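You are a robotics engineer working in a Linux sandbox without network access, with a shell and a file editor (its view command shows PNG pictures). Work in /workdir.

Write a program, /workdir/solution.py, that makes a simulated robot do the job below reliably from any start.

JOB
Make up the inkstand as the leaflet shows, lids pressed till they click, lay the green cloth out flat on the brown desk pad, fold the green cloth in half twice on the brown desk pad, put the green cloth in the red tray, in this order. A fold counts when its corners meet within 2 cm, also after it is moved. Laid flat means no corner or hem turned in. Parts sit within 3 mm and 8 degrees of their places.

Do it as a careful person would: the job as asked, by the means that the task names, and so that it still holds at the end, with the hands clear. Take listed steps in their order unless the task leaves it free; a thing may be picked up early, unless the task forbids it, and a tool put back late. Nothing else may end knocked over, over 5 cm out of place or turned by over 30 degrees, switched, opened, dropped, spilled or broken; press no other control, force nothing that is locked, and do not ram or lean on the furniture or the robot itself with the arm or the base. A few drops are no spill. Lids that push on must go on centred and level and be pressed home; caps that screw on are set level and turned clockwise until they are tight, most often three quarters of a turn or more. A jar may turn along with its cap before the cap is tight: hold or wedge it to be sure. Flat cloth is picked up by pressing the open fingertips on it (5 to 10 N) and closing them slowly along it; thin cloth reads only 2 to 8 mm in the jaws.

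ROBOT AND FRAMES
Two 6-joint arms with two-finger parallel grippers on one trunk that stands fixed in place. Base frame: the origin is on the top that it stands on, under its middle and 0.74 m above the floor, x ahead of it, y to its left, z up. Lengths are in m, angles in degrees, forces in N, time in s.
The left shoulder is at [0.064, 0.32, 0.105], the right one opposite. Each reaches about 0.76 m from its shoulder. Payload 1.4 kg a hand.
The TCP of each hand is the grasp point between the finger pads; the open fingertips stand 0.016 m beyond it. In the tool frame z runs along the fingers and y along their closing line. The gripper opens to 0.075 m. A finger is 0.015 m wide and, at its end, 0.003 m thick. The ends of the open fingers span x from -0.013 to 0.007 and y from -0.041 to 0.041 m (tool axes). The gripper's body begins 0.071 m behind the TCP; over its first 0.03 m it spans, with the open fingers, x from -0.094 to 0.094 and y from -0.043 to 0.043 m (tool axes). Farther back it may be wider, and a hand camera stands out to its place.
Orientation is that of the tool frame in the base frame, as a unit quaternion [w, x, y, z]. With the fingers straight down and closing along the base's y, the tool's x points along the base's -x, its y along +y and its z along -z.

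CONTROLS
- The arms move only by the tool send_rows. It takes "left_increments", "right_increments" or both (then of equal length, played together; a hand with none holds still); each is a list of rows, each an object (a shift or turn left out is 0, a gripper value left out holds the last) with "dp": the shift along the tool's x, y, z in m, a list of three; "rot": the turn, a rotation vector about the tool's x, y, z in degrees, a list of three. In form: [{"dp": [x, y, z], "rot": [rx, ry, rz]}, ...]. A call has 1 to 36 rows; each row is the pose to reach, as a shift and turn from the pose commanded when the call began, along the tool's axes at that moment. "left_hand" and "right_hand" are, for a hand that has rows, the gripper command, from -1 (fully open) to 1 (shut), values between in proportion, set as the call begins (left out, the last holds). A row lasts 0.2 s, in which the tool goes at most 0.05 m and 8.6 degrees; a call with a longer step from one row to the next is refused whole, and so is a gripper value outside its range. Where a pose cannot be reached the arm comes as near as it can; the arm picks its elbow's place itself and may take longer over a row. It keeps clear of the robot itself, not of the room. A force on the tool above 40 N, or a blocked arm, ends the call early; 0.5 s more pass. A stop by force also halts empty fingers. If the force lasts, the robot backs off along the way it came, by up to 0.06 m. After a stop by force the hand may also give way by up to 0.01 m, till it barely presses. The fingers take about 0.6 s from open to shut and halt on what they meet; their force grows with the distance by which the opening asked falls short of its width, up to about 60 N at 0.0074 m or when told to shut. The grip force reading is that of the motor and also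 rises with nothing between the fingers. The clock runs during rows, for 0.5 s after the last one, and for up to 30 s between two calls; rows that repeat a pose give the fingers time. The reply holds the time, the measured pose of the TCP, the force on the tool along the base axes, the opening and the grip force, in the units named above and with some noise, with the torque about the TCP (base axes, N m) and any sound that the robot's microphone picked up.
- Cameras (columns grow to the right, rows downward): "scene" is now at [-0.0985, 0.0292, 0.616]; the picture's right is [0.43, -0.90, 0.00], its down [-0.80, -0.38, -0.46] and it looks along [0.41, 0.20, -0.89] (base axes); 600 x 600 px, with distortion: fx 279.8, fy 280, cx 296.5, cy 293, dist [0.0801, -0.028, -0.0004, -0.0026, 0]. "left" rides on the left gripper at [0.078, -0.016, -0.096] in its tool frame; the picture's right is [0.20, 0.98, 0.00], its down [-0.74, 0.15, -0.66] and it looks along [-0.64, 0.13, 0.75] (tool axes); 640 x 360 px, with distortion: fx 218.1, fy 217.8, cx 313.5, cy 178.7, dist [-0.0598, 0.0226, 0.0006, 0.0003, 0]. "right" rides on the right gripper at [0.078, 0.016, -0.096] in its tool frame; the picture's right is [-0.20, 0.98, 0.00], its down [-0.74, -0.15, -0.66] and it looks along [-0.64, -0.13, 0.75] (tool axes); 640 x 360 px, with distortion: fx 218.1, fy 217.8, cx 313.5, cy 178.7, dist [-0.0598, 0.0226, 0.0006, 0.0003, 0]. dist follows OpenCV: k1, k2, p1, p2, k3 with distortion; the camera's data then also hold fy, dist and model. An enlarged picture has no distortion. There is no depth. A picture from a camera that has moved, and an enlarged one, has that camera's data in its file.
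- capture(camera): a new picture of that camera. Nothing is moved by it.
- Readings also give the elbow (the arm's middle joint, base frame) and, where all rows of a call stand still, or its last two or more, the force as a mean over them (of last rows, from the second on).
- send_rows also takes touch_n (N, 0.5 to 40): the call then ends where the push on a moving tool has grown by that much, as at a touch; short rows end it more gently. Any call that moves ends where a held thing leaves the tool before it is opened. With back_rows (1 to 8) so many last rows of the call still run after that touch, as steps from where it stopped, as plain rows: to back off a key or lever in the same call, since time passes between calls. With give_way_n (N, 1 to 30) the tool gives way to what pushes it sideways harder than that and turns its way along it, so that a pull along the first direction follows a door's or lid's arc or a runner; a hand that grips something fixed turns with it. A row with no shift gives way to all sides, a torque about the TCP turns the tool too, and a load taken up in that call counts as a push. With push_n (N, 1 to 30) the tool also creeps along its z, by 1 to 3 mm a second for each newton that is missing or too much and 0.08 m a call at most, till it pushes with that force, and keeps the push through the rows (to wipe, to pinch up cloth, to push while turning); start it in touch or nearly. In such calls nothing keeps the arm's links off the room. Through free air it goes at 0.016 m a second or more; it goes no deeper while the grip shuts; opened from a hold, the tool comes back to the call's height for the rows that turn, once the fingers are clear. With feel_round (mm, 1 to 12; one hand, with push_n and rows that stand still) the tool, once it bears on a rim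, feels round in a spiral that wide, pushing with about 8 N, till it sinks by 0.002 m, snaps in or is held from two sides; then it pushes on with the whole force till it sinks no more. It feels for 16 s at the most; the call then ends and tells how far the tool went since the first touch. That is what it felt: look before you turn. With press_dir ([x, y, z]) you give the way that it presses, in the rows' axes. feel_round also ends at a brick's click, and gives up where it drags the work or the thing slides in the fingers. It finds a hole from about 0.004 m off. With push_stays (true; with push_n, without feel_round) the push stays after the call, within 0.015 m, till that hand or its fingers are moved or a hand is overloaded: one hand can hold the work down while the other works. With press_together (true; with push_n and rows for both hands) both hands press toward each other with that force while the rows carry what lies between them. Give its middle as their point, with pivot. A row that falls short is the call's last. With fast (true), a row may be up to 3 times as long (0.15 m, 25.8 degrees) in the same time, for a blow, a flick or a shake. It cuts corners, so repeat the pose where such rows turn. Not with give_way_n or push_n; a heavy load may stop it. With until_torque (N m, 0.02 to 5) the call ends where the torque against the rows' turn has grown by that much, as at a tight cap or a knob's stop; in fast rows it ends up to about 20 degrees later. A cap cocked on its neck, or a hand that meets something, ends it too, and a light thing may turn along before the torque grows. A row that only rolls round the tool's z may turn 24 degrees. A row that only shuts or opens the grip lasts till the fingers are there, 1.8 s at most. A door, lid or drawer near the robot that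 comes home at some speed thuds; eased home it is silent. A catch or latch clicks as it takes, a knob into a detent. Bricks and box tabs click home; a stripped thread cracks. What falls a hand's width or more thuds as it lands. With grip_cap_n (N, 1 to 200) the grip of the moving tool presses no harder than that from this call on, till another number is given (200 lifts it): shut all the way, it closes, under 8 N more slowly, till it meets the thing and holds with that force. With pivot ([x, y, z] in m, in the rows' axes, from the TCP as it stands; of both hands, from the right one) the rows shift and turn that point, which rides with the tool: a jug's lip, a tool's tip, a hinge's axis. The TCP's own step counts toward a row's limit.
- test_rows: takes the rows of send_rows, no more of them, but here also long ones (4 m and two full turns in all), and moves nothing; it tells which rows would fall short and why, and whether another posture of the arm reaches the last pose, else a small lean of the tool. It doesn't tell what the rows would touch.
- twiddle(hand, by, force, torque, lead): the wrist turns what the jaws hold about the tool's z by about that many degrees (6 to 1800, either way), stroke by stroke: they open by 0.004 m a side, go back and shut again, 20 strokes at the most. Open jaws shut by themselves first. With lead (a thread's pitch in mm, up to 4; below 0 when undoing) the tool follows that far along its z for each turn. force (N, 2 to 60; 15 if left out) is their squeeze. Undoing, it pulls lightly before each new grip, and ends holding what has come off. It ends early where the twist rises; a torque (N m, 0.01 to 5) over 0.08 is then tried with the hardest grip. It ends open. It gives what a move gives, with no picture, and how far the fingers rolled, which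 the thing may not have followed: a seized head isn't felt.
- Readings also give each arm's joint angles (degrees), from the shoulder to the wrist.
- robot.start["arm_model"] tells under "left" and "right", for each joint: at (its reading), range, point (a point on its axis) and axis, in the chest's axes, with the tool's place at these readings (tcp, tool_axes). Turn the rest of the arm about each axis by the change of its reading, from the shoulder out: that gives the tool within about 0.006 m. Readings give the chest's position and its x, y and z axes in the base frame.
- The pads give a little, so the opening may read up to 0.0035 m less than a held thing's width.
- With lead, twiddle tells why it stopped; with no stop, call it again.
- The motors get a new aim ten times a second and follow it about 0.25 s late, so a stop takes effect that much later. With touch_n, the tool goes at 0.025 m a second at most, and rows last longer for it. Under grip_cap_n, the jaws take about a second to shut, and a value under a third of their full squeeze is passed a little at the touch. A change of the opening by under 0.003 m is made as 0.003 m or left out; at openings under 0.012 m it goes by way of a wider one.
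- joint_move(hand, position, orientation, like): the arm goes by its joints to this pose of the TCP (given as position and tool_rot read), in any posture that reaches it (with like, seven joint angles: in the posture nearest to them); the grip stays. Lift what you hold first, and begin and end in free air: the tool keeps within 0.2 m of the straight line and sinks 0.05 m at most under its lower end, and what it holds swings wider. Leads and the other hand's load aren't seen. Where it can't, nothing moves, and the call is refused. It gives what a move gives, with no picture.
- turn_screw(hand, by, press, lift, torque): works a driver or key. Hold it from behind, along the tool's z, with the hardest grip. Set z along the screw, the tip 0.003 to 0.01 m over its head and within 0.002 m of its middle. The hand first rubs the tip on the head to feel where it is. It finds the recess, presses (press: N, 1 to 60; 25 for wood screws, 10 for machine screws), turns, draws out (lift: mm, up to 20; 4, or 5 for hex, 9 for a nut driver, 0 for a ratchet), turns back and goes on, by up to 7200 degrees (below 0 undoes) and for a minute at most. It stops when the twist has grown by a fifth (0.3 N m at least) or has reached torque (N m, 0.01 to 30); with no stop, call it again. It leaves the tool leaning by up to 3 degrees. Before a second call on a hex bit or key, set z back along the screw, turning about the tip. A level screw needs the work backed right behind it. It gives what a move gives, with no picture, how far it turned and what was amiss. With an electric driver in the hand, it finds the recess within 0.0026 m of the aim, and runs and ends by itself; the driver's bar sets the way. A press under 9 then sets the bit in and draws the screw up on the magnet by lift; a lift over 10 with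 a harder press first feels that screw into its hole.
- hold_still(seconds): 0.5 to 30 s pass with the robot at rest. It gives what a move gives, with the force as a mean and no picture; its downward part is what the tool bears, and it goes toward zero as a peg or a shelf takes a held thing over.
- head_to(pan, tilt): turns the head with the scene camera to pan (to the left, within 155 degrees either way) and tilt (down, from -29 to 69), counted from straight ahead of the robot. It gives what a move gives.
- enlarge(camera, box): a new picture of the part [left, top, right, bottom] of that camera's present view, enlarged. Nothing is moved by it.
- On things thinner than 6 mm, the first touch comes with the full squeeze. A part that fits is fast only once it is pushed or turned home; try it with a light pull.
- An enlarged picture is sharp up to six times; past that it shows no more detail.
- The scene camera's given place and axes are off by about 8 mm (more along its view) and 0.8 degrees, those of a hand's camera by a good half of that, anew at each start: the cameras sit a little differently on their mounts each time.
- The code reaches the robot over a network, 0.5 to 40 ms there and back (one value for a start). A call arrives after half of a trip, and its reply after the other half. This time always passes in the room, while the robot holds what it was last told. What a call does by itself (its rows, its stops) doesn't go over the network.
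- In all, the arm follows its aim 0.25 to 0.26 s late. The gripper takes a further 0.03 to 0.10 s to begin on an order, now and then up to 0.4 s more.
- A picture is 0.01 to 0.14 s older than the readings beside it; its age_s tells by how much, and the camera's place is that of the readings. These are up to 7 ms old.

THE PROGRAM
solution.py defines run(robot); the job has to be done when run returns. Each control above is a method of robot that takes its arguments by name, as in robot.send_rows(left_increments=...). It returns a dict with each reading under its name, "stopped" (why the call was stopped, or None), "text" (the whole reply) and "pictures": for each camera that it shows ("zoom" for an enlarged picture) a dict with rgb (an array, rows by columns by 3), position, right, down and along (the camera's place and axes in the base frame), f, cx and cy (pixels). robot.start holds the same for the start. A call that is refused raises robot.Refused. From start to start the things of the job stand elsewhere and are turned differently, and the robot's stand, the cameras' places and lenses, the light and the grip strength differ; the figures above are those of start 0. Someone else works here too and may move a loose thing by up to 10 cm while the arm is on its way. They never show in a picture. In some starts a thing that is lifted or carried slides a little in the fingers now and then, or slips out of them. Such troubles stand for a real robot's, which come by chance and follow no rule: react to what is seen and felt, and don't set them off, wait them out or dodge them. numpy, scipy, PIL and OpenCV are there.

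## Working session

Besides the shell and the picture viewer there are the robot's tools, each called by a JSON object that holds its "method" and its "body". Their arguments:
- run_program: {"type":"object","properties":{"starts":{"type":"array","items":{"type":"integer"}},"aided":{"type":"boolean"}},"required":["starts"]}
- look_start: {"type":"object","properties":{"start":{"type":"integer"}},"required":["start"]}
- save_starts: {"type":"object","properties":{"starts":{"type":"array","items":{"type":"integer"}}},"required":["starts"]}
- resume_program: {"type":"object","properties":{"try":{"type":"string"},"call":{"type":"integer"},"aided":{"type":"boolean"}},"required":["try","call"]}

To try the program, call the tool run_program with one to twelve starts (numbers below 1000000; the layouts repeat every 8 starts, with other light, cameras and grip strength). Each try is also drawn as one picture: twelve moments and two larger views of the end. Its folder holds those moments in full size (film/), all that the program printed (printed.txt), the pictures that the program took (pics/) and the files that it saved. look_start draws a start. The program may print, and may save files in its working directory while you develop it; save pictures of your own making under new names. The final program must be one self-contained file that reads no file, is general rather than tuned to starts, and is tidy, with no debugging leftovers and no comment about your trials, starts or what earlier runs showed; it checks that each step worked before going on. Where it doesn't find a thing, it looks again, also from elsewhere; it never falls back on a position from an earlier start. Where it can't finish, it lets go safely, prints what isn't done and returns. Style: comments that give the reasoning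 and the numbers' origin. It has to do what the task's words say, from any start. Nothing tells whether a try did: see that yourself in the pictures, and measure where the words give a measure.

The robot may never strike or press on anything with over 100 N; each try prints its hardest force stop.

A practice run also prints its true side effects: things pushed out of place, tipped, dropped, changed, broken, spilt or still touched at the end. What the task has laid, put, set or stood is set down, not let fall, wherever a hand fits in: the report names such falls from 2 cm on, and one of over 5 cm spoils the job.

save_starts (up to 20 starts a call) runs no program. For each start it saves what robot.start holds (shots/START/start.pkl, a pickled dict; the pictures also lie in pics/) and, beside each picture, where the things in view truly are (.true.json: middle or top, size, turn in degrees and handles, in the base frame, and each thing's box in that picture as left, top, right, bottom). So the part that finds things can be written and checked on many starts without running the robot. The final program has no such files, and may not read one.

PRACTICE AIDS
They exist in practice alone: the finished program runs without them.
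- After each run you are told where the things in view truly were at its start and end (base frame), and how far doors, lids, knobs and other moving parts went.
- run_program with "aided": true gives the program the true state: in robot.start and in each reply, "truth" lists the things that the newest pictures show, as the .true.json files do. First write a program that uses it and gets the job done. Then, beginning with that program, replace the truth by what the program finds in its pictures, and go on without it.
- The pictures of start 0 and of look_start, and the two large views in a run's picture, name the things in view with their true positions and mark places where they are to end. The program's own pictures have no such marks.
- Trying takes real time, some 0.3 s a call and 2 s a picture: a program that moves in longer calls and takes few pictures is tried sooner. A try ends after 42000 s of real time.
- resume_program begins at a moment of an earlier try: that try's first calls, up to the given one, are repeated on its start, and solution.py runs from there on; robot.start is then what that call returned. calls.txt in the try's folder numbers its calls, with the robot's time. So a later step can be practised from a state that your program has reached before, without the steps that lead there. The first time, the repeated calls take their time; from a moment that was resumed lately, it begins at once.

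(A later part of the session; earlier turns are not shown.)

```bash
cd /workdir && cat src/a_geo.py src/b_see.py
```

```text
import contextlib
import copy
import functools
import itertools
import re

import cv2
import numpy as np
from scipy import ndimage, stats
from scipy.spatial.distance import cdist
from scipy.spatial.transform import Rotation


class Trouble(Exception):
    """A step has not gone as it should."""


# A picture that lacks what is looked for leaves an empty selection, on which numpy raises the other two.
MISHAPS = (Trouble, ValueError, IndexError)


# ---------------------------------------------------------------- geometry

UP = np.array([0.0, 0.0, 1.0])


def rot(axis, degrees):
    c, s = np.cos(np.radians(degrees)), np.sin(np.radians(degrees))
    if axis == 'x':
        return np.array([[1, 0, 0], [0, c, -s], [0, s, c]])
    if axis == 'y':
        return np.array([[c, 0, s], [0, 1, 0], [-s, 0, c]])
    return np.array([[c, -s, 0], [s, c, 0], [0, 0, 1]])


def turn(vector):
    return Rotation.from_rotvec(np.array(vector, float), degrees=True).as_matrix()


def turn_of(R):
    return Rotation.from_matrix(R).as_rotvec(degrees=True)


def wrap(angle, period=360.0):
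    return (angle + period / 2) % period - period / 2


def length(v):
    return np.linalg.norm(v, axis=-1)


def unit(v):
    return v / np.maximum(length(v), 1e-12)[..., None]


def heading(v):
    return float(np.degrees(np.arctan2(v[1], v[0])))


def toward(degrees):
    return np.array([np.cos(np.radians(degrees)), np.sin(np.radians(degrees))])


def at(xy, z):
    """Points of the desk's plane, raised to the height z."""
    xy = np.asarray(xy, float)[..., :2]
    return np.concatenate([xy, np.broadcast_to(z, xy.shape[:-1])[..., None]], -1)


def down(yaw, pitch=0.0, roll=0.0, spin=0.0):
    """Fingers down, the hand's camera facing the heading yaw.

    pitch swings the tips that way and roll to the left of it; spin then turns the hand about its own axis.
    """
    return rot('z', yaw) @ rot('y', -pitch) @ rot('x', roll) @ rot('z', spin) @ np.diag([-1.0, 1.0, -1.0])


def angles_of(R):
    """The yaw, pitch and roll that give this orientation."""
    return Rotation.from_matrix(R @ down(0)).as_euler('ZYX', degrees=True) * [1, -1, 1]


def pose_of(where):
    """The pose (p, R) of a place, which is (x, y, yaw) and may go on with z and tilts about x and y."""
    x, y, yaw, z, *tilts = np.r_[where, 0, 0, 0][:6]
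    return np.array([x, y, z]), turn([*tilts, 0]) @ rot('z', yaw)


def placed(points, where):
    """Points given in a thing's own axes, for the thing standing at this place."""
    p, R = pose_of(where)
    return np.asarray(points, float) @ R.T + p


# -------------------------------------------------------------- kinematics

# Link sizes and ranges as robot.start['arm_model'] gives them; its third joint does not move.
FOOT = {'left': np.array([0.06, 0.30, 0.105]), 'right': np.array([0.06, -0.30, 0.105])}
SHOULDER_OUT, UPPER_ARM, FOREARM, WRIST = 0.02, 0.264, np.array([0.245, 0.0, 0.06]), 0.074
TCP_FROM_WRIST = np.array([0.044, 0.0, 0.1663])
RANGES = np.array([[-148, 173], [-88, 118], [2, 175], [-88, 88], [2, 178], [-118, 118]], float)
ELBOW_STRAIGHT = np.degrees(np.arctan2(FOREARM[2], FOREARM[0]))
MIRROR = {'left': -1.0, 'right': 1.0}


def link_poses(side, q):
    """Poses (p, R) of the foot, upper arm, forearm, wrist and TCP at the joint angles q."""
    m, poses = MIRROR[side], [(FOOT[side], np.eye(3))]
    R = rot('z', m * q[0])
    p = FOOT[side] + R[:, 0] * SHOULDER_OUT
    for angle, link in ((q[1], [0, 0, UPPER_ARM]), (q[2] - 90, FOREARM), (q[3], [WRIST, 0, 0])):
        R = R @ rot('y', angle)
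        poses.append((p, R))
        p = p + R @ link
    R = R @ rot('z', m * (90 - q[4])) @ rot('x', m * q[5]) @ rot('y', 90)
    return poses + [(p + R @ TCP_FROM_WRIST, R)]


def forward(side, q):
    return link_poses(side, q)[-1]


def inverse(side, p, R):
    """Joint angles (elbow up) for a pose of the TCP; too far out, the arm is just stretched."""
    m = MIRROR[side]
    wrist = p - R @ TCP_FROM_WRIST - FOOT[side]
    azimuth = heading(wrist)
    R = rot('z', -azimuth) @ R
    swing = np.degrees(np.arcsin(np.clip(R[1, 2], -1, 1)))
    pitch = wrap(heading([R[0, 2], -R[2, 2]]) - 90) + 90
    out = length(wrist[:2]) - SHOULDER_OUT - WRIST * np.cos(np.radians(pitch))
    up = wrist[2] + WRIST * np.sin(np.radians(pitch))
    span, fore = np.hypot(out, up), length(FOREARM)
    bend = np.arccos(np.clip((span ** 2 - UPPER_ARM ** 2 - fore ** 2) / (2 * UPPER_ARM * fore), -1, 1))
    lift = np.arccos(np.clip((span ** 2 + UPPER_ARM ** 2 - fore ** 2) / (2 * UPPER_ARM * span), -1, 1))
    shoulder, elbow = np.degrees(np.arctan2(out, up) - lift), np.degrees(bend) + ELBOW_STRAIGHT
    roll = heading(((rot('y', pitch) @ rot('z', swing)).T @ R[:, 1])[1:])
    return np.array([m * azimuth, shoulder, elbow, pitch - shoulder - elbow + 90, 90 - m * swing, m * roll])


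def chain(a, b, n):
    """A row of n balls (x, y, z, radius) from the ball a to the ball b."""
    return np.add(a, np.outer(np.arange(n) / max(n - 1, 1), np.subtract(b, a)))


def gap(balls, others):
    """The least distance between two sets of balls."""
    return (cdist(balls[:, :3], others[:, :3]) - balls[:, 3:] - others[:, 3]).min() if len(others) else 1.0


def carried(balls, pose):
    """Balls that are given in the tool's axes, for the tool in this pose."""
    return np.c_[balls[:, :3] @ pose[1].T + pose[0], balls[:, 3]]


@functools.lru_cache(None)
def hand_balls(side, opening):
    """Balls that fill the gripper and its camera, laid over their pictures from the head."""
    camera_y, jaw = MIRROR[side] * 0.016, opening / 2
    balls = [chain([0.078, camera_y, -0.096, 0.020], [0.088, camera_y, -0.107, 0.015], 2),
             chain([0.055, camera_y, -0.108, 0.010], [0.0, 0.0, -0.135, 0.010], 4),
             chain([-0.044, 0, -0.115, 0.036], [-0.044, 0, -0.175, 0.042], 3)]
    for s in (-1, 1):
        balls += [chain([-0.005, s * 0.028, -0.086, 0.017], [-0.080, s * 0.028, -0.086, 0.017], 5),
                  chain([-0.083, s * 0.025, -0.057, 0.009], [-0.096, s * 0.035, -0.073, 0.010], 2),
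                  chain([0.001, s * (jaw + 0.003), 0.004, 0.005], [-0.004, s * (jaw + 0.014), -0.055, 0.014], 6),
                  chain([-0.012, s * (jaw + 0.003), -0.016, 0.004], [-0.045, s * (jaw + 0.008), -0.062, 0.010], 4)]
    return np.concatenate(balls)


# Balls that fill the foot and the three links of an arm, each in its own axes. They are fitted
# to the poses at which test_rows finds that the robot would meet itself.
LINKS = [np.r_[chain([0, -0.075, -0.075, 0.043], [0, 0.075, -0.075, 0.043], 7),
               chain([0, 0, -0.085, 0.060], [0, 0, -0.025, 0.064], 3)],
         chain([0, 0, 0, 0.046], [0, 0, 0.268, 0.044], 9),
         np.r_[chain([0, 0, 0, 0.058], [0.020, 0, 0.050, 0.062], 2),
               chain([0.060, 0, 0.060, 0.040], [0.200, 0, 0.070, 0.044], 6)],
         np.r_[chain([0, 0, 0, 0.050], [0.070, 0, 0, 0.033], 3),
               chain([0.065, -0.015, 0.070, 0.035], [0.065, 0.015, 0.070, 0.035], 2),
               chain([0.075, 0, 0.035, 0.034], [0.095, 0, 0.088, 0.018], 2)]]


def link_balls(side, p, R):
    """Balls that fill an arm: first its foot and upper arm, then its forearm and wrist."""
    balls = [carried(shape, pose) for shape, pose in zip(LINKS, link_poses(side, inverse(side, p, R)))]
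    return np.concatenate(balls[:2]), np.concatenate(balls[2:])


# ----------------------------------------------------------- least squares

def jacobian(function, x, steps):
    base = function(x)
    return base, np.stack([(function(x + step) - base) / step.sum() for step in np.diag(steps)], -1)


def descend(misfit, x):
    """The nearest least-squares minimum of a function of some angles (degrees)."""
    for _ in range(25):
        r, J = jacobian(misfit, x, np.full(len(x), 0.2))
        step = -np.linalg.lstsq(J, r, rcond=None)[0]
        step *= min(1, 15 / max(length(step), 1e-9))
        step = min((step * share for share in (1, 0.4, 0.15, 0.05, 0)), key=lambda step: length(misfit(x + step)))
        x = x + step
        if length(step) < 0.1:
            break
    return x


class Estimate:
    """Named groups of unknowns with priors, fitted to all observations by robust Gauss-Newton."""

    def __init__(self):
        self.slots, self.terms = {}, []
        self.x, self.prior, self.sd, self.cov = np.zeros(0), np.zeros(0), np.zeros(0), np.zeros((0, 0))

    def add(self, name, value, sd):
        old, sd = len(self.x), np.asarray(sd, float)
        value = np.broadcast_to(value, sd.shape)
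        self.slots[name] = np.arange(old, old + len(sd))
        self.x, self.prior, self.sd = np.r_[self.x, value], np.r_[self.prior, value], np.r_[self.sd, sd]
        cov = np.diag(self.sd ** 2)
        cov[:old, :old] = self.cov
        self.cov = cov

    def __getitem__(self, name):
        return self.x[self.slots[name]]

    def index(self, names):
        return np.concatenate([self.slots[name] for name in names])

    def belief(self, names):
        i = self.index(names)
        return self.x[i], self.cov[np.ix_(i, i)]

    def observe(self, names, residual):
        """Take in one more observation; residual gives its misfit in standard deviations."""
        self.terms.append((self.index(names), residual))
        for _ in range(12):
            H, g = np.diag(self.sd ** -2), (self.x - self.prior) * self.sd ** -2
            for i, term in self.terms:
                r, J = jacobian(term, self.x[i], self.sd[i] * 1e-3)
                weight = 1 / (1 + (r / max(1.5, 2 * np.median(np.abs(r)))) ** 2)
                H[np.ix_(i, i)] += J.T @ (J * weight[:, None])
                g[i] += J.T @ (r * weight)
            self.cov = np.linalg.inv(H)
            step = self.cov @ g
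            self.x = self.x - step
            if np.abs(step / self.sd).max() < 0.01:
                break


# ---------------------------------------------------------------- pictures

class View:
    """A picture with its camera; the columns of R are the picture's right, down and along."""

    def __init__(self, picture):
        self.rgb = np.asarray(picture['rgb'], np.float32)
        self.size = np.array(self.rgb.shape[1::-1])
        u, _, v = np.linalg.svd(np.array([picture['right'], picture['down'], picture['along']], float).T)
        self.p, self.R = np.array(picture['position'], float), u @ v
        self.f = np.array([picture['f'], picture.get('fy', picture['f'])], float)
        self.c = np.array([picture['cx'], picture['cy']], float) - 0.5  # count from pixel centres
        self.dist = np.array(picture.get('dist', np.zeros(5)), float)
        self.lens = np.zeros(3)  # errors of the given lens data: scale, and centre in radians

    def moved(self, p, R, lens=None):
        view = copy.copy(self)
        view.p, view.R, view.lens = p, R, self.lens if lens is None else lens
        return view

    def pixels(self, D):
        """Pixels of points that are given in the camera's own axes."""
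        xy = D[..., :2] / np.maximum(D[..., 2:], 0.005) * (1 + self.lens[0]) + self.lens[1:]
        if self.dist.any():
            k1, k2, p1, p2, _ = self.dist
            x, y = xy[..., 0], xy[..., 1]
            r2 = np.minimum(x * x + y * y, 3.5)  # the polynomial holds only within the picture
            s = 1 + k1 * r2 + k2 * r2 * r2
            xy = np.stack([x * s + 2 * p1 * x * y + p2 * (r2 + 2 * x * x),
                           y * s + p1 * (r2 + 2 * y * y) + 2 * p2 * x * y], -1)
        return xy * self.f + self.c

    def project(self, points):
        return self.pixels((np.asarray(points, float) - self.p) @ self.R)

    def rays(self, uv):
        uv = np.asarray(uv, float)
        D = at((uv - self.c) / self.f, 1.0)
        for _ in range(8 if self.dist.any() else 2):
            D[..., :2] += (uv - self.pixels(D)) / self.f
        return unit(D) @ self.R.T

    def on_level(self, uv, z):
        """Where the rays through these pixels come down to the height z."""
        d = self.rays(uv)
        return self.p + d * ((z - self.p[2]) / np.minimum(d[..., 2], -1e-3))[..., None]

    def inside(self, uv, border=3):
        return ((uv > border) & (uv < self.size - 1 - border)).all(-1)


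def sample(image, uv):
    """Bilinear lookup of an image at an array of pixels."""
    flat = np.clip(np.asarray(uv, np.float32).reshape(-1, 2), -1e4, 1e4)
    table = np.pad(flat, ((0, -len(flat) % 1024), (0, 0))).reshape(-1, 1024, 2)
    out = cv2.remap(image, table, None, cv2.INTER_LINEAR, borderMode=cv2.BORDER_REPLICATE)
    return out.reshape((-1,) + image.shape[2:])[:len(flat)].reshape(np.shape(uv)[:-1] + image.shape[2:])


def blur(image, sigma):
    return cv2.GaussianBlur(np.asarray(image, np.float32), (0, 0), sigma)


def hues(view, sigma=1.2):
    """Logarithms of red and blue over green, which shade and exposure leave nearly alone."""
    logs = np.log(blur(view.rgb, sigma) + 3)
    return np.ascontiguousarray(logs[..., [0, 2]] - logs[..., 1:2])


def commonest(values, width):
    """The middle of the densest cluster among some points."""
    values = values[::1 + len(values) // 800]
    near = cdist(values, values) < width
    return values[near[near.sum(1).argmax()]].mean(0)


def grown(mask, pixels):
    return cv2.distanceTransform((~mask).astype(np.uint8), cv2.DIST_L2, 5) <= pixels


def opened(mask, pixels):
    """A mask without its parts that are thinner than twice this many pixels."""
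    return grown(~grown(~mask, pixels), pixels)


def largest(mask, weight):
    labels, count = ndimage.label(mask)
    return labels == 1 + np.argmax(np.bincount(labels.ravel(), weight.ravel())[1:]) if count else mask


def silhouette(view, points):
    """The pixels that the convex hull of these points covers."""
    mask, uv = np.zeros(view.rgb.shape[:2], np.uint8), view.project(points).reshape(-1, 2)
    cv2.fillConvexPoly(mask, cv2.convexHull(np.round(np.clip(uv, -9999, 9999)).astype(np.int32)), 1)
    return mask > 0


AROUND = unit(np.array([way for way in itertools.product((-1.0, 0.0, 1.0), repeat=3) if any(way)]))


def behind(view, balls, margin):
    """An image that is 1 where these balls hide the view, or come within the margin of doing so."""
    hidden = np.zeros(view.rgb.shape[:2], np.float32)
    for *middle, radius in balls[(balls[:, :3] - view.p) @ view.R[:, 2] > balls[:, 3] + margin]:
        hidden[silhouette(view, middle + (radius + margin) * AROUND)] = 1
    return hidden


class Plan:
    """A grid over the desk; the first index runs along x, the second along y."""

    def __init__(self, low, high, cell):
        self.low, self.cell = np.array(low, float), cell
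        self.xy = np.stack(np.meshgrid(*(np.arange(a, b, cell) for a, b in zip(low, high)), indexing='ij'), -1)

    def picture(self, view, z):
        """The level z as the view shows it, seen from straight above, and which cells are in view."""
        uv = view.project(at(self.xy, z))
        return sample(view.rgb, uv), view.inside(uv)

    def pixel(self, xy):
        return ((np.asarray(xy)[..., :2] - self.low) / self.cell)[..., ::-1]

    def place(self, pixel):
        return np.asarray(pixel, float)[..., ::-1] * self.cell + self.low


# An outline is an array (n, 2, 3) of edge elements: a point and one a hair further along the edge.
# Seen from above, the surface that the outline belongs to lies on its left.

def segment(a, b, n):
    a, b = np.asarray(a, float), np.asarray(b, float)
    points = a + (b - a) * ((np.arange(n) + 1) / (n + 1))[:, None]
    return np.stack([points, points + unit(b - a) * 1e-4], 1)


def polygon(corners, n):
    return np.concatenate([segment(a, b, n) for a, b in zip(corners, np.roll(corners, -1, 0))])


def rectangle(x, y, z, size_x, size_y):
    return at(np.array([[-1, -1], [1, -1], [1, 1], [-1, 1]]) * [size_x / 2, size_y / 2] + [x, y], z)


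def arc(x, y, z, radius, n, start=0.0, sweep=360.0):
    a = np.radians(start + sweep * (np.arange(n) + 0.5) / n)[:, None] + np.sign(sweep) * np.array([0, 1e-3])
    return at(np.stack([x + radius * np.cos(a), y + radius * np.sin(a)], -1), z)


def lathe(*profile):
    """Points on a round body whose profile is given as (radius, height) in mm."""
    return np.concatenate([arc(0, 0, z / 1000, radius / 1000, 48)[:, 0] for radius, z in profile])


def contour(body, uv, n):
    """The outline of a convex body, given as points together with their pixels in some picture."""
    hull = cv2.convexHull(uv.astype(np.float32), clockwise=True, returnPoints=False).ravel()
    hull = np.r_[hull, hull[0]]
    way = np.r_[0, np.cumsum(length(np.diff(uv[hull], axis=0)))]
    stops = way[-1] * ((np.arange(n)[:, None] + [0.5, 0.501]) / n)
    return np.stack([np.interp(stops, way, part) for part in body[hull].T], -1)


def normals(elements):
    """Unit vectors toward the left of edge elements in a picture."""
    t = unit(elements[..., 1, :] - elements[..., 0, :])
    return np.stack([t[..., 1], -t[..., 0]], -1)


def contrast(change, tint):
    """A change of colour as one number: along the tint, or its size where the tint is zero."""
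    return (change * tint).sum(-1) + 0.6 * length(change) * (length(tint) == 0)


def find_edges(view, elements, tint, reach, least):
    """Search across each element for its edge: the points, their normals and which were found."""
    n = normals(elements)
    s = np.arange(-reach - 1.5, reach + 1.51, 0.5)
    lines = elements[:, 0, None] + n[:, None] * s[:, None]
    along = n[:, None, ::-1] * [1, -1]
    # Lens blur mixes light, not grey values, so edges are located in squared values; the
    # logarithm then makes their strength independent of shadow and exposure.
    light = np.mean([sample(view.rgb, lines + k * along) for k in (-2, -1, 0, 1, 2)], 0) ** 2 + 100
    light = ndimage.gaussian_filter1d(light, 1.5, axis=1, mode='nearest')
    level = ndimage.uniform_filter1d(light, 41, axis=1, mode='nearest')
    rise = contrast((light[:, 2:] - light[:, :-2]) / (2 * level[:, 1:-1]), tint[..., None, :])
    s = s[1:-1]
    peak = np.zeros_like(rise)
    peak[:, 1:-1] = np.where((rise[:, 1:-1] >= rise[:, 2:]) & (rise[:, 1:-1] >= rise[:, :-2]), rise[:, 1:-1], 0)
    k = np.clip(np.argmax(peak * np.exp(-(s / reach) ** 2), 1), 1, len(s) - 2)
    i = np.arange(len(k))
    a, b, c = rise[i, k - 1], rise[i, k], rise[i, k + 1]
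    offset = s[k] + 0.5 * np.clip(0.5 * (a - c) / np.minimum(a - 2 * b + c, -1e-9), -1, 1)
    points = elements[:, 0] + n * offset[:, None]
    return points, n, (peak[i, k] > least) & view.inside(points)


class EdgeFit:
    """Lays an outline that depends on some unknowns onto the edges of a picture.

    outline(x) gives the edge elements in pixels; x0 and cov say what is known of x beforehand.
    hidden is an image that is 1 where something else is known to be in front.
    """

    def __init__(self, view, outline, x0, cov, tint, hidden, strong):
        self.view, self.outline, self.tint, self.hidden, self.strong = view, outline, tint, hidden, strong
        values, vectors = np.linalg.eigh(cov)
        self.x0, self.root = np.array(x0, float), vectors * np.sqrt(np.maximum(values, 1e-18))
        z = self.search()
        for reach in (6.0, 3.5, 2.5, 2.5):
            z = self.refine(z, reach)
        self.x, self.surprise = self.x0 + self.root @ z, float(length(z))
        self.found &= np.abs(self.misfit(self.x, True)) < 1.0
        self.count = int(self.found.sum())
        self.share = self.count / max(self.visible(outline(self.x)[:, 0]).sum(), 1)
        self.clarity = self.count * self.share ** 4

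    def visible(self, uv):
        return self.view.inside(uv) & (sample(self.hidden, uv) < 0.5)

    def search(self):
        """Random search from coarse to fine, in units of the prior's standard deviations."""
        rng = np.random.default_rng(0)
        z, scale = np.zeros(len(self.x0)), 1.3
        while True:
            elements, J = jacobian(lambda w: self.outline(self.x0 + self.root @ w), z, np.full(len(z), 0.01))
            near = np.flatnonzero(self.view.inside(elements[:, 0], -40))
            if len(near) < 8:
                return z
            near = near[::1 + len(near) // 160]
            elements, J = elements[near], J[near, 0]
            spread = scale * np.median(np.sqrt((J ** 2).sum((1, 2))))
            if spread < 2.5:
                return z
            soft = min(max(spread / 7, 1.0), 8.0)
            image, across = np.log(blur(self.view.rgb, soft) + 10), normals(elements) * 1.5 * soft
            tries = z + scale * rng.normal(size=(2500, len(z))) * (np.arange(2500) > 0)[:, None]
            uv = elements[:, 0] + ((tries - z) @ J.reshape(-1, len(z)).T).reshape(len(tries), -1, 2)
            tint = self.tint if self.tint.ndim == 1 else self.tint[near]
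            rise = np.tanh(contrast(sample(image, uv + across) - sample(image, uv - across), tint) / self.strong)
            seen = self.visible(uv)
            score = (rise * seen).sum(1) / np.maximum(seen.sum(1), 0.8 * np.median(seen.sum(1)) + 1)
            # Keep only the part of the step that shows in the picture.
            flat, best = J.reshape(-1, len(z)), tries[score.argmax()]
            z = np.linalg.solve(flat.T @ flat + np.eye(len(z)) * len(flat) * (soft / 8) ** 2, flat.T @ (flat @ best))
            scale *= 0.45

    def refine(self, z, reach):
        elements = self.outline(self.x0 + self.root @ z)
        self.points, self.across, self.found = find_edges(self.view, elements, self.tint, reach, self.strong / 10)
        self.found &= self.visible(self.points)
        for _ in range(3):
            r, J = jacobian(lambda w: self.misfit(self.x0 + self.root @ w), z, np.full(len(z), 0.001))
            weight = 1 / (1 + (r / (reach / 5)) ** 2) / 0.5 ** 2  # an edge is good to half a pixel
            self.information = J.T @ (J * weight[:, None]) + np.eye(len(z))
            z = z - np.linalg.solve(self.information, J.T @ (r * weight) + z)
        return z

    def misfit(self, x, everywhere=False):
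        """Pixels between the outline and the edges found."""
        r = ((self.outline(x)[:, 0] - self.points) * self.across).sum(1)
        return r if everywhere else r[self.found]


def locate(view, outline, z, tint, strong, plan, yaws):
    """Search a plan for a level outline at the height z: its (x, y, yaw) and a score up to 1."""
    image, seen = plan.picture(view, z)
    image = contrast(np.log(blur(image, 1.0) + 10), tint).astype(np.float32)
    slope = np.dstack(np.gradient(image)) * 3 / strong
    size = np.maximum(length(slope), 1e-6)
    slope = (slope * (np.tanh(size) / size * seen)[..., None]).astype(np.float32)
    half = int(length(outline[:, 0, :2]).max() / plan.cell) + 2
    slope = np.pad(slope, ((half, half), (half, half), (0, 0)))
    best = (-1.0, None)
    for yaw in yaws:
        turned = placed(outline, (0, 0, yaw))[..., :2]
        cells = np.round(turned[:, 0] / plan.cell).astype(int) + half
        kernel = np.zeros((2 * half + 1, 2 * half + 1, 2), np.float32)
        np.add.at(kernel, (cells[:, 0], cells[:, 1]), -normals(turned) / len(cells))
        score = cv2.matchTemplate(slope, kernel, cv2.TM_CCORR)
        cell = np.unravel_index(score.argmax(), score.shape)
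        if score[cell] > best[0]:
            best = (float(score[cell]), np.r_[plan.xy[cell], yaw])
    return best[1], best[0]
```

```bash
cd /workdir && cat src/c_rig.py
```

```text
# ------------------------------------------------------------------- arms

FULL_OPENING = 0.076  # m of opening for a gripper command of -1; the jaws stop at 0.075
TIP = 0.016           # the fingertips stand this far beyond the TCP
TOE, HEEL = 0.006, -0.008  # the flat end of a finger along the tool's x, felt by pressing it down aslant
# Each start has its own errors. The arm: six joint offsets and the sag of three joints (degrees)
# and a shift of the whole (m). A camera: turn (degrees) and shift (m) on its mount, and its lens.
ARM_SD = [1.2, 1.0, 1.0, 3.0, 3.0, 3.0, 0.7, 1.2, 1.2, 0.012, 0.012, 0.006]
HAND_CAMERA_SD = [0.5] * 3 + [0.006] * 3 + [0.006] * 3
HEAD_CAMERA_SD = [0.9] * 3 + [0.010] * 3 + [0.006] * 3
PLAY_SD = [0.08, 0.08, 0.08, 0.2, 0.2, 0.2]  # degrees; backlash, different after every move
TIPS = np.array([0.004, 0.0, TIP])  # the point between the very ends of the fingers
BACK = -0.025  # the hands stay ahead of this x; behind the arms stands the leaflet
POLE = np.r_[[[0, 0, 0.02, 0.055]], chain([0, 0, 0.06, 0.036], [-0.16, 0, 0.58, 0.036], 16)]  # bears the head
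FOOT_PLATE = np.concatenate([chain([x, 0.205, 0, 0.012], [x, 0.395, 0, 0.012], 12) for x in (0.035, 0.06, 0.082)])  # the left arm's


def over(tips, R):
    """The pose that puts the fingertips at this point."""
    return np.asarray(tips, float) - R @ TIPS, R


def between(a, b, share):
    return a[0] + (b[0] - a[0]) * share, a[1] @ turn(turn_of(a[1].T @ b[1]) * share)


def rows_for(a, b, step):
    """Rows needed between two poses; 7 degrees a row stay under the limit of 8.6."""
    return max(1, int(np.ceil(max(length(b[0] - a[0]) / step, length(turn_of(a[1].T @ b[1])) / 7))))


def true_joints(q, errors):
    """Joint angles as they truly are, from those read. A joint sags as its load reaches out."""
    upper, fore, hand = np.radians([q[1], q[1] + q[2] - ELBOW_STRAIGHT, q[1] + q[2] + q[3]])
    hand_out = np.sin(hand) * np.sin(np.radians(q[4]))
    fore_out = np.sin(fore) - 1 + 0.3 * hand_out
    sag = errors[6:9] * [np.sin(upper) - 0.3 + 0.7 * fore_out, fore_out, hand_out]
    return q + errors[:6] + np.r_[0, sag, 0, 0]


class Posture:
    """An arm in some pose, and its room to each limit: 1 or more is comfortable, at 0 it is met.

    The robot keeps clear of itself by its readings, so that part is judged by them too.
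    """

    def __init__(self, arm, pose, opening=None):
        self.pose, read = pose, arm.as_read(pose)
        shape = hand_balls(arm.side, arm.opening if opening is None else opening)
        hand, links, (upper, fore) = carried(shape, pose), link_balls(arm.side, *pose), link_balls(arm.side, *read)
        self.balls = np.concatenate([hand, *links])
        self.as_read = np.r_[carried(shape, read), upper, fore]
        q, short = inverse(arm.side, *read), length(arm.truly(read)[0] - pose[0])
        joints = np.r_[np.minimum(q - RANGES[:, 0], RANGES[:, 1] - q), q[2] - ELBOW_STRAIGHT - 10 - 1000 * short]
        bulky, laden = hand[hand[:, 3] > 0.015], np.r_[hand, links[1], carried(arm.load, pose)]
        desk, leaflet = (bulky[:, 2] - bulky[:, 3]).min(), (hand[:, 0] - hand[:, 3]).min() - BACK
        things = min([gap(laden, balls) for balls in arm.rig.obstacles.values()] + [desk, leaflet])
        self.room = np.r_[joints / 8, gap(self.as_read[:len(shape)], np.r_[upper, POLE]) / 0.015, things / 0.01]

    def apart(self, other):
        """Room to the other arm; the balls may fall short of its true shape by 10 mm."""
        return min(gap(self.balls, other.balls) / 0.018, gap(self.as_read, other.as_read) / 0.022)


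class Arm:
    """One arm. All poses that go in and out are true ones; only aim and read are the motors'."""

    def __init__(self, rig, side):
        self.rig, self.side = rig, side
        start = rig.robot.start
        self.take_readings(start)
        self.aim, self.opening = self.read, self.width
        self.load = np.zeros((0, 4))  # balls that fill what it holds, in the tool's axes
        self.yaw, self.tilt = 0.0, (0, 0, 0)  # how it last stood on the cloth
        self.inner = 0  # the side, along the tool's y, of the finger that lies under scooped cloth
        model, camera = start['arm_model'][side], View(start['pictures'][side])
        R = Rotation.from_matrix(np.array(model['tool_axes']).T).as_matrix()
        self.mount = (R.T @ (camera.p - self.read[0]), R.T @ camera.R)
        self.lens = camera.moved(*self.mount)  # the whole picture, in the tool's axes
        self.unknowns = [side + ' arm', side + ' camera']
        rig.model.add(self.unknowns[0], 0.0, ARM_SD)
        rig.model.add(self.unknowns[1], 0.0, HAND_CAMERA_SD)

    def take_readings(self, reply):
        w, x, y, z = reply[self.side + '_tool_rot']
        self.read = (np.array(reply[self.side + '_position'], float), Rotation.from_quat([x, y, z, w]).as_matrix())
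        self.width = reply[self.side + '_width']; self.SQ = reply[self.side + '_finger_force']
        self.force = np.array(reply[self.side + '_ft_force'], float)

    def truly(self, pose):
        errors = self.rig.model[self.unknowns[0]]
        p, R = forward(self.side, true_joints(inverse(self.side, *pose), errors))
        return p + errors[9:], R

    def as_read(self, pose):
        errors = self.rig.model[self.unknowns[0]]
        wanted = inverse(self.side, pose[0] - errors[9:], pose[1])
        q = wanted
        for _ in range(3):
            q = q + wanted - true_joints(q, errors)
        return forward(self.side, q)

    @property
    def pose(self):
        return self.truly(self.read)

    @property
    def goal(self):
        return self.truly(self.aim)

    @property
    def tips(self):
        p, R = self.pose
        return p + R @ TIPS

    @property
    def spot(self):
        p, R = self.goal
        return p + sole(R)

    @property
    def other(self):
        return self.rig.right if self is self.rig.left else self.rig.left

    def outward(self, point):
        return heading(np.asarray(point)[:2] - FOOT[self.side][:2])

    @property
    def posture(self):
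        return Posture(self, self.goal)

    def ease(self, pose, other=None, opening=None):
        posture = Posture(self, pose, opening)
        return min(posture.room.min(), posture.apart(other) if other else np.inf)

    def lean(self, tips, yaw, pitch=0):
        """The pose for the fingertips at this point that leans in or out no more than it must."""
        out = self.outward(tips)
        wanted = down(np.clip(wrap(yaw - out), -105, 105), pitch)
        tried = []
        for tilt in sorted(range(-60, 101, 3), key=abs):
            pose = over(tips, rot('z', out) @ rot('y', -tilt) @ wanted)
            tried.append((self.ease(pose), pose))
            if tried[-1][0] >= 1:
                break
        return max(tried, key=lambda option: option[0])[1]

    def raised(self, pose, rise):
        """A pose this much higher. The wrist cannot keep the fingers down up there, so they may lean out."""
        tips, out = pose[0] + pose[1] @ TIPS + rise * UP, self.outward(pose[0])
        for tilt in range(0, 60, 2):
            high = over(tips, rot('z', out) @ rot('y', -tilt) @ rot('z', -out) @ pose[1])
            if inverse(self.side, *self.as_read(high))[3] < RANGES[3, 1] - 4:
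                break
        return high

    def line(self, p, R=None, step=0.03, start=None):
        start = start or self.goal
        end = (np.asarray(p, float), start[1] if R is None else R)
        n = rows_for(start, end, step)
        return [between(start, end, k / n) for k in range(1, n + 1)]

    def sweep(self, p, R, step=0.035, start=None):
        """Poses on the way along which all joints turn evenly, so that none meets its limit."""
        a, b = (inverse(self.side, *self.as_read(pose)) for pose in (start or self.goal, (np.asarray(p, float), R)))
        n = 2
        while True:
            poses = [forward(self.side, a + (b - a) * k / n) for k in range(n + 1)]
            worst = max(max(length(u[0] - v[0]) / step, length(turn_of(u[1].T @ v[1])) / 7)
                        for u, v in zip(poses, poses[1:]))
            if worst <= 1:
                return [self.truly(pose) for pose in poses[1:]]
            n = max(n + 1, int(n * worst))

    def way(self, p, R, start=None):
        """A clear way through free air: one sweep, or else two by the shortest of many detours."""
        ends, other = [start or self.goal, (np.asarray(p, float), R)], self.other.posture
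        a, b = (inverse(self.side, *self.as_read(pose)) for pose in ends)
        least = min(1.0, *(self.ease(pose, other) for pose in ends)) - 0.15
        lowest = min((p + R @ TIPS)[2] for p, R in ends) - 0.015

        def clear(q):
            pose = self.truly(forward(self.side, q))
            return (pose[0] + pose[1] @ TIPS)[2] > lowest and self.ease(pose, other) > least

        def open_between(a, b):
            return all(map(clear, np.linspace(a, b, 2 + int(np.abs(b - a).max() / 2.5))))

        if open_between(a, b):
            return self.sweep(*ends[1], start=ends[0])
        rng = np.random.default_rng(0)
        detours = a + (b - a) * rng.random((600, 6)) + rng.normal(size=(600, 6)) * np.linspace(5, 45, 600)[:, None]
        for q in sorted(detours, key=lambda q: length(q - a) + length(q - b)):
            if (RANGES[:, 0] < q).all() and (q < RANGES[:, 1]).all() and open_between(q, a) and open_between(q, b):
                first = self.sweep(*self.truly(forward(self.side, q)), start=ends[0])
                return first + self.sweep(*ends[1], start=first[-1])
        raise Trouble('the %s arm finds no clear way' % self.side)

    def go(self, p, R, **options):
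        return self.follow(self.way(p, R), **options)

    def follow(self, poses, opening=None, **options):
        return self.rig.play({self: poses}, {} if opening is None else {self: opening}, **options)

    def move(self, p, R=None, step=0.03, **options):
        return self.follow(self.line(p, R, step), **options)

    def swing(self, p, R, **options):
        return self.follow(self.sweep(p, R), **options)

    def grip(self, opening, rows=3, **options):
        return self.follow([self.goal] * rows, opening, rest=0, **options)

    def camera(self, view, x):
        """The view as it truly is, given x: the errors of arm and camera and the joints' play."""
        p, R = forward(self.side, true_joints(view.joints, x[:12]) + x[21:27])
        p = p + x[9:12]
        seen = view.moved(p + R @ (self.mount[0] + x[15:18]), R @ turn(x[12:15]) @ self.mount[1], x[18:21])
        seen.tool = (p, R)
        return seen

    def from_tool(self, view, x=None):
        """The view in the tool's axes."""
        x = self.rig.model[self.unknowns[1]] if x is None else x
        return view.moved(self.mount[0] + x[3:6], turn(x[:3]) @ self.mount[1], x[6:9])

    def look(self, points=None, border=10):
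        """A picture from the hand; with points (in the tool's axes), enlarged around them."""
        view = self.rig.shoot(self.side, self.from_tool(self.lens), points, border)
        return self.adopt(view)

    def adopt(self, view):
        R = view.R @ self.mount[1].T
        view.joints, view.width = inverse(self.side, view.p - R @ self.mount[0], R), self.width
        return self.camera(view, np.r_[self.rig.model.belief(self.unknowns)[0], np.zeros(6)])

    def fingers_in(self, view, grow=0.002):
        """An image that is 1 where the gripper hides the view (hulls measured in its pictures)."""
        mask, local = np.zeros(view.rgb.shape[:2], np.float32), self.from_tool(view)
        finger = np.array([[0.007, 0, 0.017], [0.007, 0.004, 0.017], [0.0, 0, 0.017], [0.009, 0.008, -0.006],
                           [0.009, 0.027, -0.052], [0.009, 0, -0.052], [-0.035, 0, -0.045], [-0.08, 0, -0.07],
                           [-0.03, 0.03, -0.08], [-0.015, 0, -0.012]])
        hulls = [(finger + [0, view.width / 2, 0]) * [1, s, 1] for s in (-1, 1)]
        hulls.append(np.array([[x, y, z] for y in (-0.07, 0.07) for x, z in ((-0.095, -0.066), (0.0, -0.11))]))
        for hull in hulls:
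            corners = cv2.convexHull(np.round(np.clip(local.project(hull), -9999, 9999)).astype(np.int32))
            cv2.fillConvexPoly(mask, corners, 1.0)
            cv2.polylines(mask, [corners], True, 1.0, 1 + int(2 * grow * view.f[0] / 0.12))
        return mask


class Rig:
    """The robot, with a model of the errors of its arms and cameras that it fits as it looks."""

    def __init__(self, robot):
        self.robot, self.model, self.obstacles, self.clicked = robot, Estimate(), {}, False
        self.pad_colour, self.brink, self.rehearsing = None, None, False
        self.model.add('head camera', 0.0, HEAD_CAMERA_SD)
        self.left, self.right = Arm(self, 'left'), Arm(self, 'right')
        self.arms = (self.right, self.left)
        self.head = View(robot.start['pictures']['scene'])

    def play(self, paths, openings=None, rest=2, free=True, **options):
        """Move the arms along their lists of poses, together.

        rest rows let the lagging arms arrive. free says that the move ends touching nothing.
        """
        n = max(len(path) for path in paths.values()) + rest
        paths = {arm: [arm.as_read(pose) for pose in path] for arm, path in paths.items()}
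        paths = {arm: path + path[-1:] * (n - len(path)) for arm, path in paths.items()}
        for arm, opening in (openings or {}).items():
            arm.opening = opening
            options[arm.side + '_hand'] = float(np.clip(1 - 2 * opening / FULL_OPENING, -1, 1))
        if self.rehearsing:
            for arm, path in paths.items():
                arm.aim, arm.read, arm.width = path[-1], path[-1], max(arm.opening, 2 * EMPTY)
            return
        done = 0
        while done < n:
            # A call takes 36 rows, and a turn is told without ambiguity up to half a circle.
            count = 1
            while done + count < n and count < 36 and all(
                    length(turn_of(arm.aim[1].T @ path[done + count][1])) < 165 for arm, path in paths.items()):
                count += 1
            rows = {arm.side + '_increments': [{'dp': (arm.aim[1].T @ (p - arm.aim[0])).tolist(),
                                                'rot': turn_of(arm.aim[1].T @ R).tolist()}
                                               for p, R in path[done:done + count]] for arm, path in paths.items()}
            try:
                reply = self.robot.send_rows(**rows, **options)
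            except self.robot.Refused as refusal:
                raise Trouble(str(refusal)) from refusal
            done += count
            short = np.array(re.findall(r'short by ([\d.]+) m and ([\d.]+) deg', reply['text']) or [[9, 9]], float)
            reply['cut'] = bool(reply['stopped']) or ('out of reach' in reply['text'] and (short > [0.004, 6]).any())
            self.clicked |= any(sound in line for line in reply['text'].splitlines() if line.startswith('heard')
                                for sound in ('snap', 'click'))
            for arm in (self.left, self.right):
                arm.take_readings(reply)
            for arm, path in paths.items():
                arm.aim = path[done - 1]
                # Stops and pushes shift the commanded pose unseen; at rest it is the pose read.
                astray = length(arm.aim[0] - arm.read[0]) > 0.002 or length(turn_of(arm.aim[1].T @ arm.read[1])) > 0.8
                if reply['cut'] or 'push_n' in options or (free and rest and done == n and astray):
                    arm.aim = arm.read
            if reply['cut']:
                raise Trouble(reply['stopped'] or 'a pose was out of reach')

    def can_do(self, action):
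        """Whether the arms have room for all moves of an action, which is only thought through."""
        states, self.rehearsing = [dict(vars(arm)) for arm in self.arms], True
        try:
            action()
            return True
        except Trouble:
            return False
        finally:
            self.rehearsing = False
            for arm, state in zip(self.arms, states):
                vars(arm).update(state)

    def travel(self, stations, step=0.025, **options):
        """Take the arms through their lists of poses, reaching each station at the same moment."""
        paths = {arm: [arm.goal] for arm in stations}
        for poses in zip(*stations.values()):
            n = max(rows_for(path[-1], pose, step) for path, pose in zip(paths.values(), poses))
            for path, pose in zip(paths.values(), poses):
                path += [between(path[-1], pose, k / n) for k in range(1, n + 1)]
        both = [list(map(Posture, self.arms, poses))
                for poses in zip(*(paths.get(arm, itertools.repeat(arm.goal)) for arm in self.arms))]
        room = [right.apart(left) for right, left in both]
        if min(room) < min(0.15, room[0] - 0.1):
            raise Trouble('the arms would meet')
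        if self.rehearsing and (min(room) < 0.45 or min(each.room.min() for pair in both for each in pair) < 0.2):
            raise Trouble('the arms would have too little room to spare')
        return self.play({arm: path[1:] for arm, path in paths.items()}, **options)

    def shoot(self, camera, whole, points, border):
        if points is None:
            return View(self.robot.capture(camera=camera)['pictures'][camera])
        uv = whole.project(points).reshape(-1, 2)
        low, high = np.clip(uv.min(0) - border, 0, whole.size), np.clip(uv.max(0) + border, 0, whole.size)
        half = whole.size / 2 * max(((high - low) / whole.size).max(), 1 / 6)  # sharp up to six times
        middle = np.clip((low + high) / 2, half, whole.size - half)
        box = np.round(np.r_[middle - half, middle + half]).astype(int).tolist()
        return View(self.robot.enlarge(camera=camera, box=box)['pictures']['zoom'])

    def turn_head(self, pan, tilt):
        self.robot.head_to(pan=pan, tilt=tilt)
        self.head = self.shoot('scene', self.head, None, 0)

    def head_camera(self, view, x):
        p, R = view.given
        return view.moved(p + R @ x[3:6], R @ turn(x[:3]), x[6:9])

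    def look(self, points=None, border=6):
        """A picture from the head; with points, enlarged around them."""
        return self.adopt(self.shoot('scene', self.adopt(self.head), points, border))

    def adopt(self, view):
        view.given = (view.p, view.R)
        return self.head_camera(view, self.model['head camera'])




def push(arm, poses, force, opening=None, **options):
    return arm.follow(poses, opening, rest=0, push_n=force, press_dir=(arm.aim[1].T @ -UP).tolist(), **options)


def press(arm, force, rows=4):
    """Creep down until the hand bears with this force; it goes on pressing afterwards."""
    for _ in range(6):
        before = arm.tips[2]
        push(arm, [arm.goal] * rows, force)
        if before - arm.tips[2] < 0.0015:
            return
```

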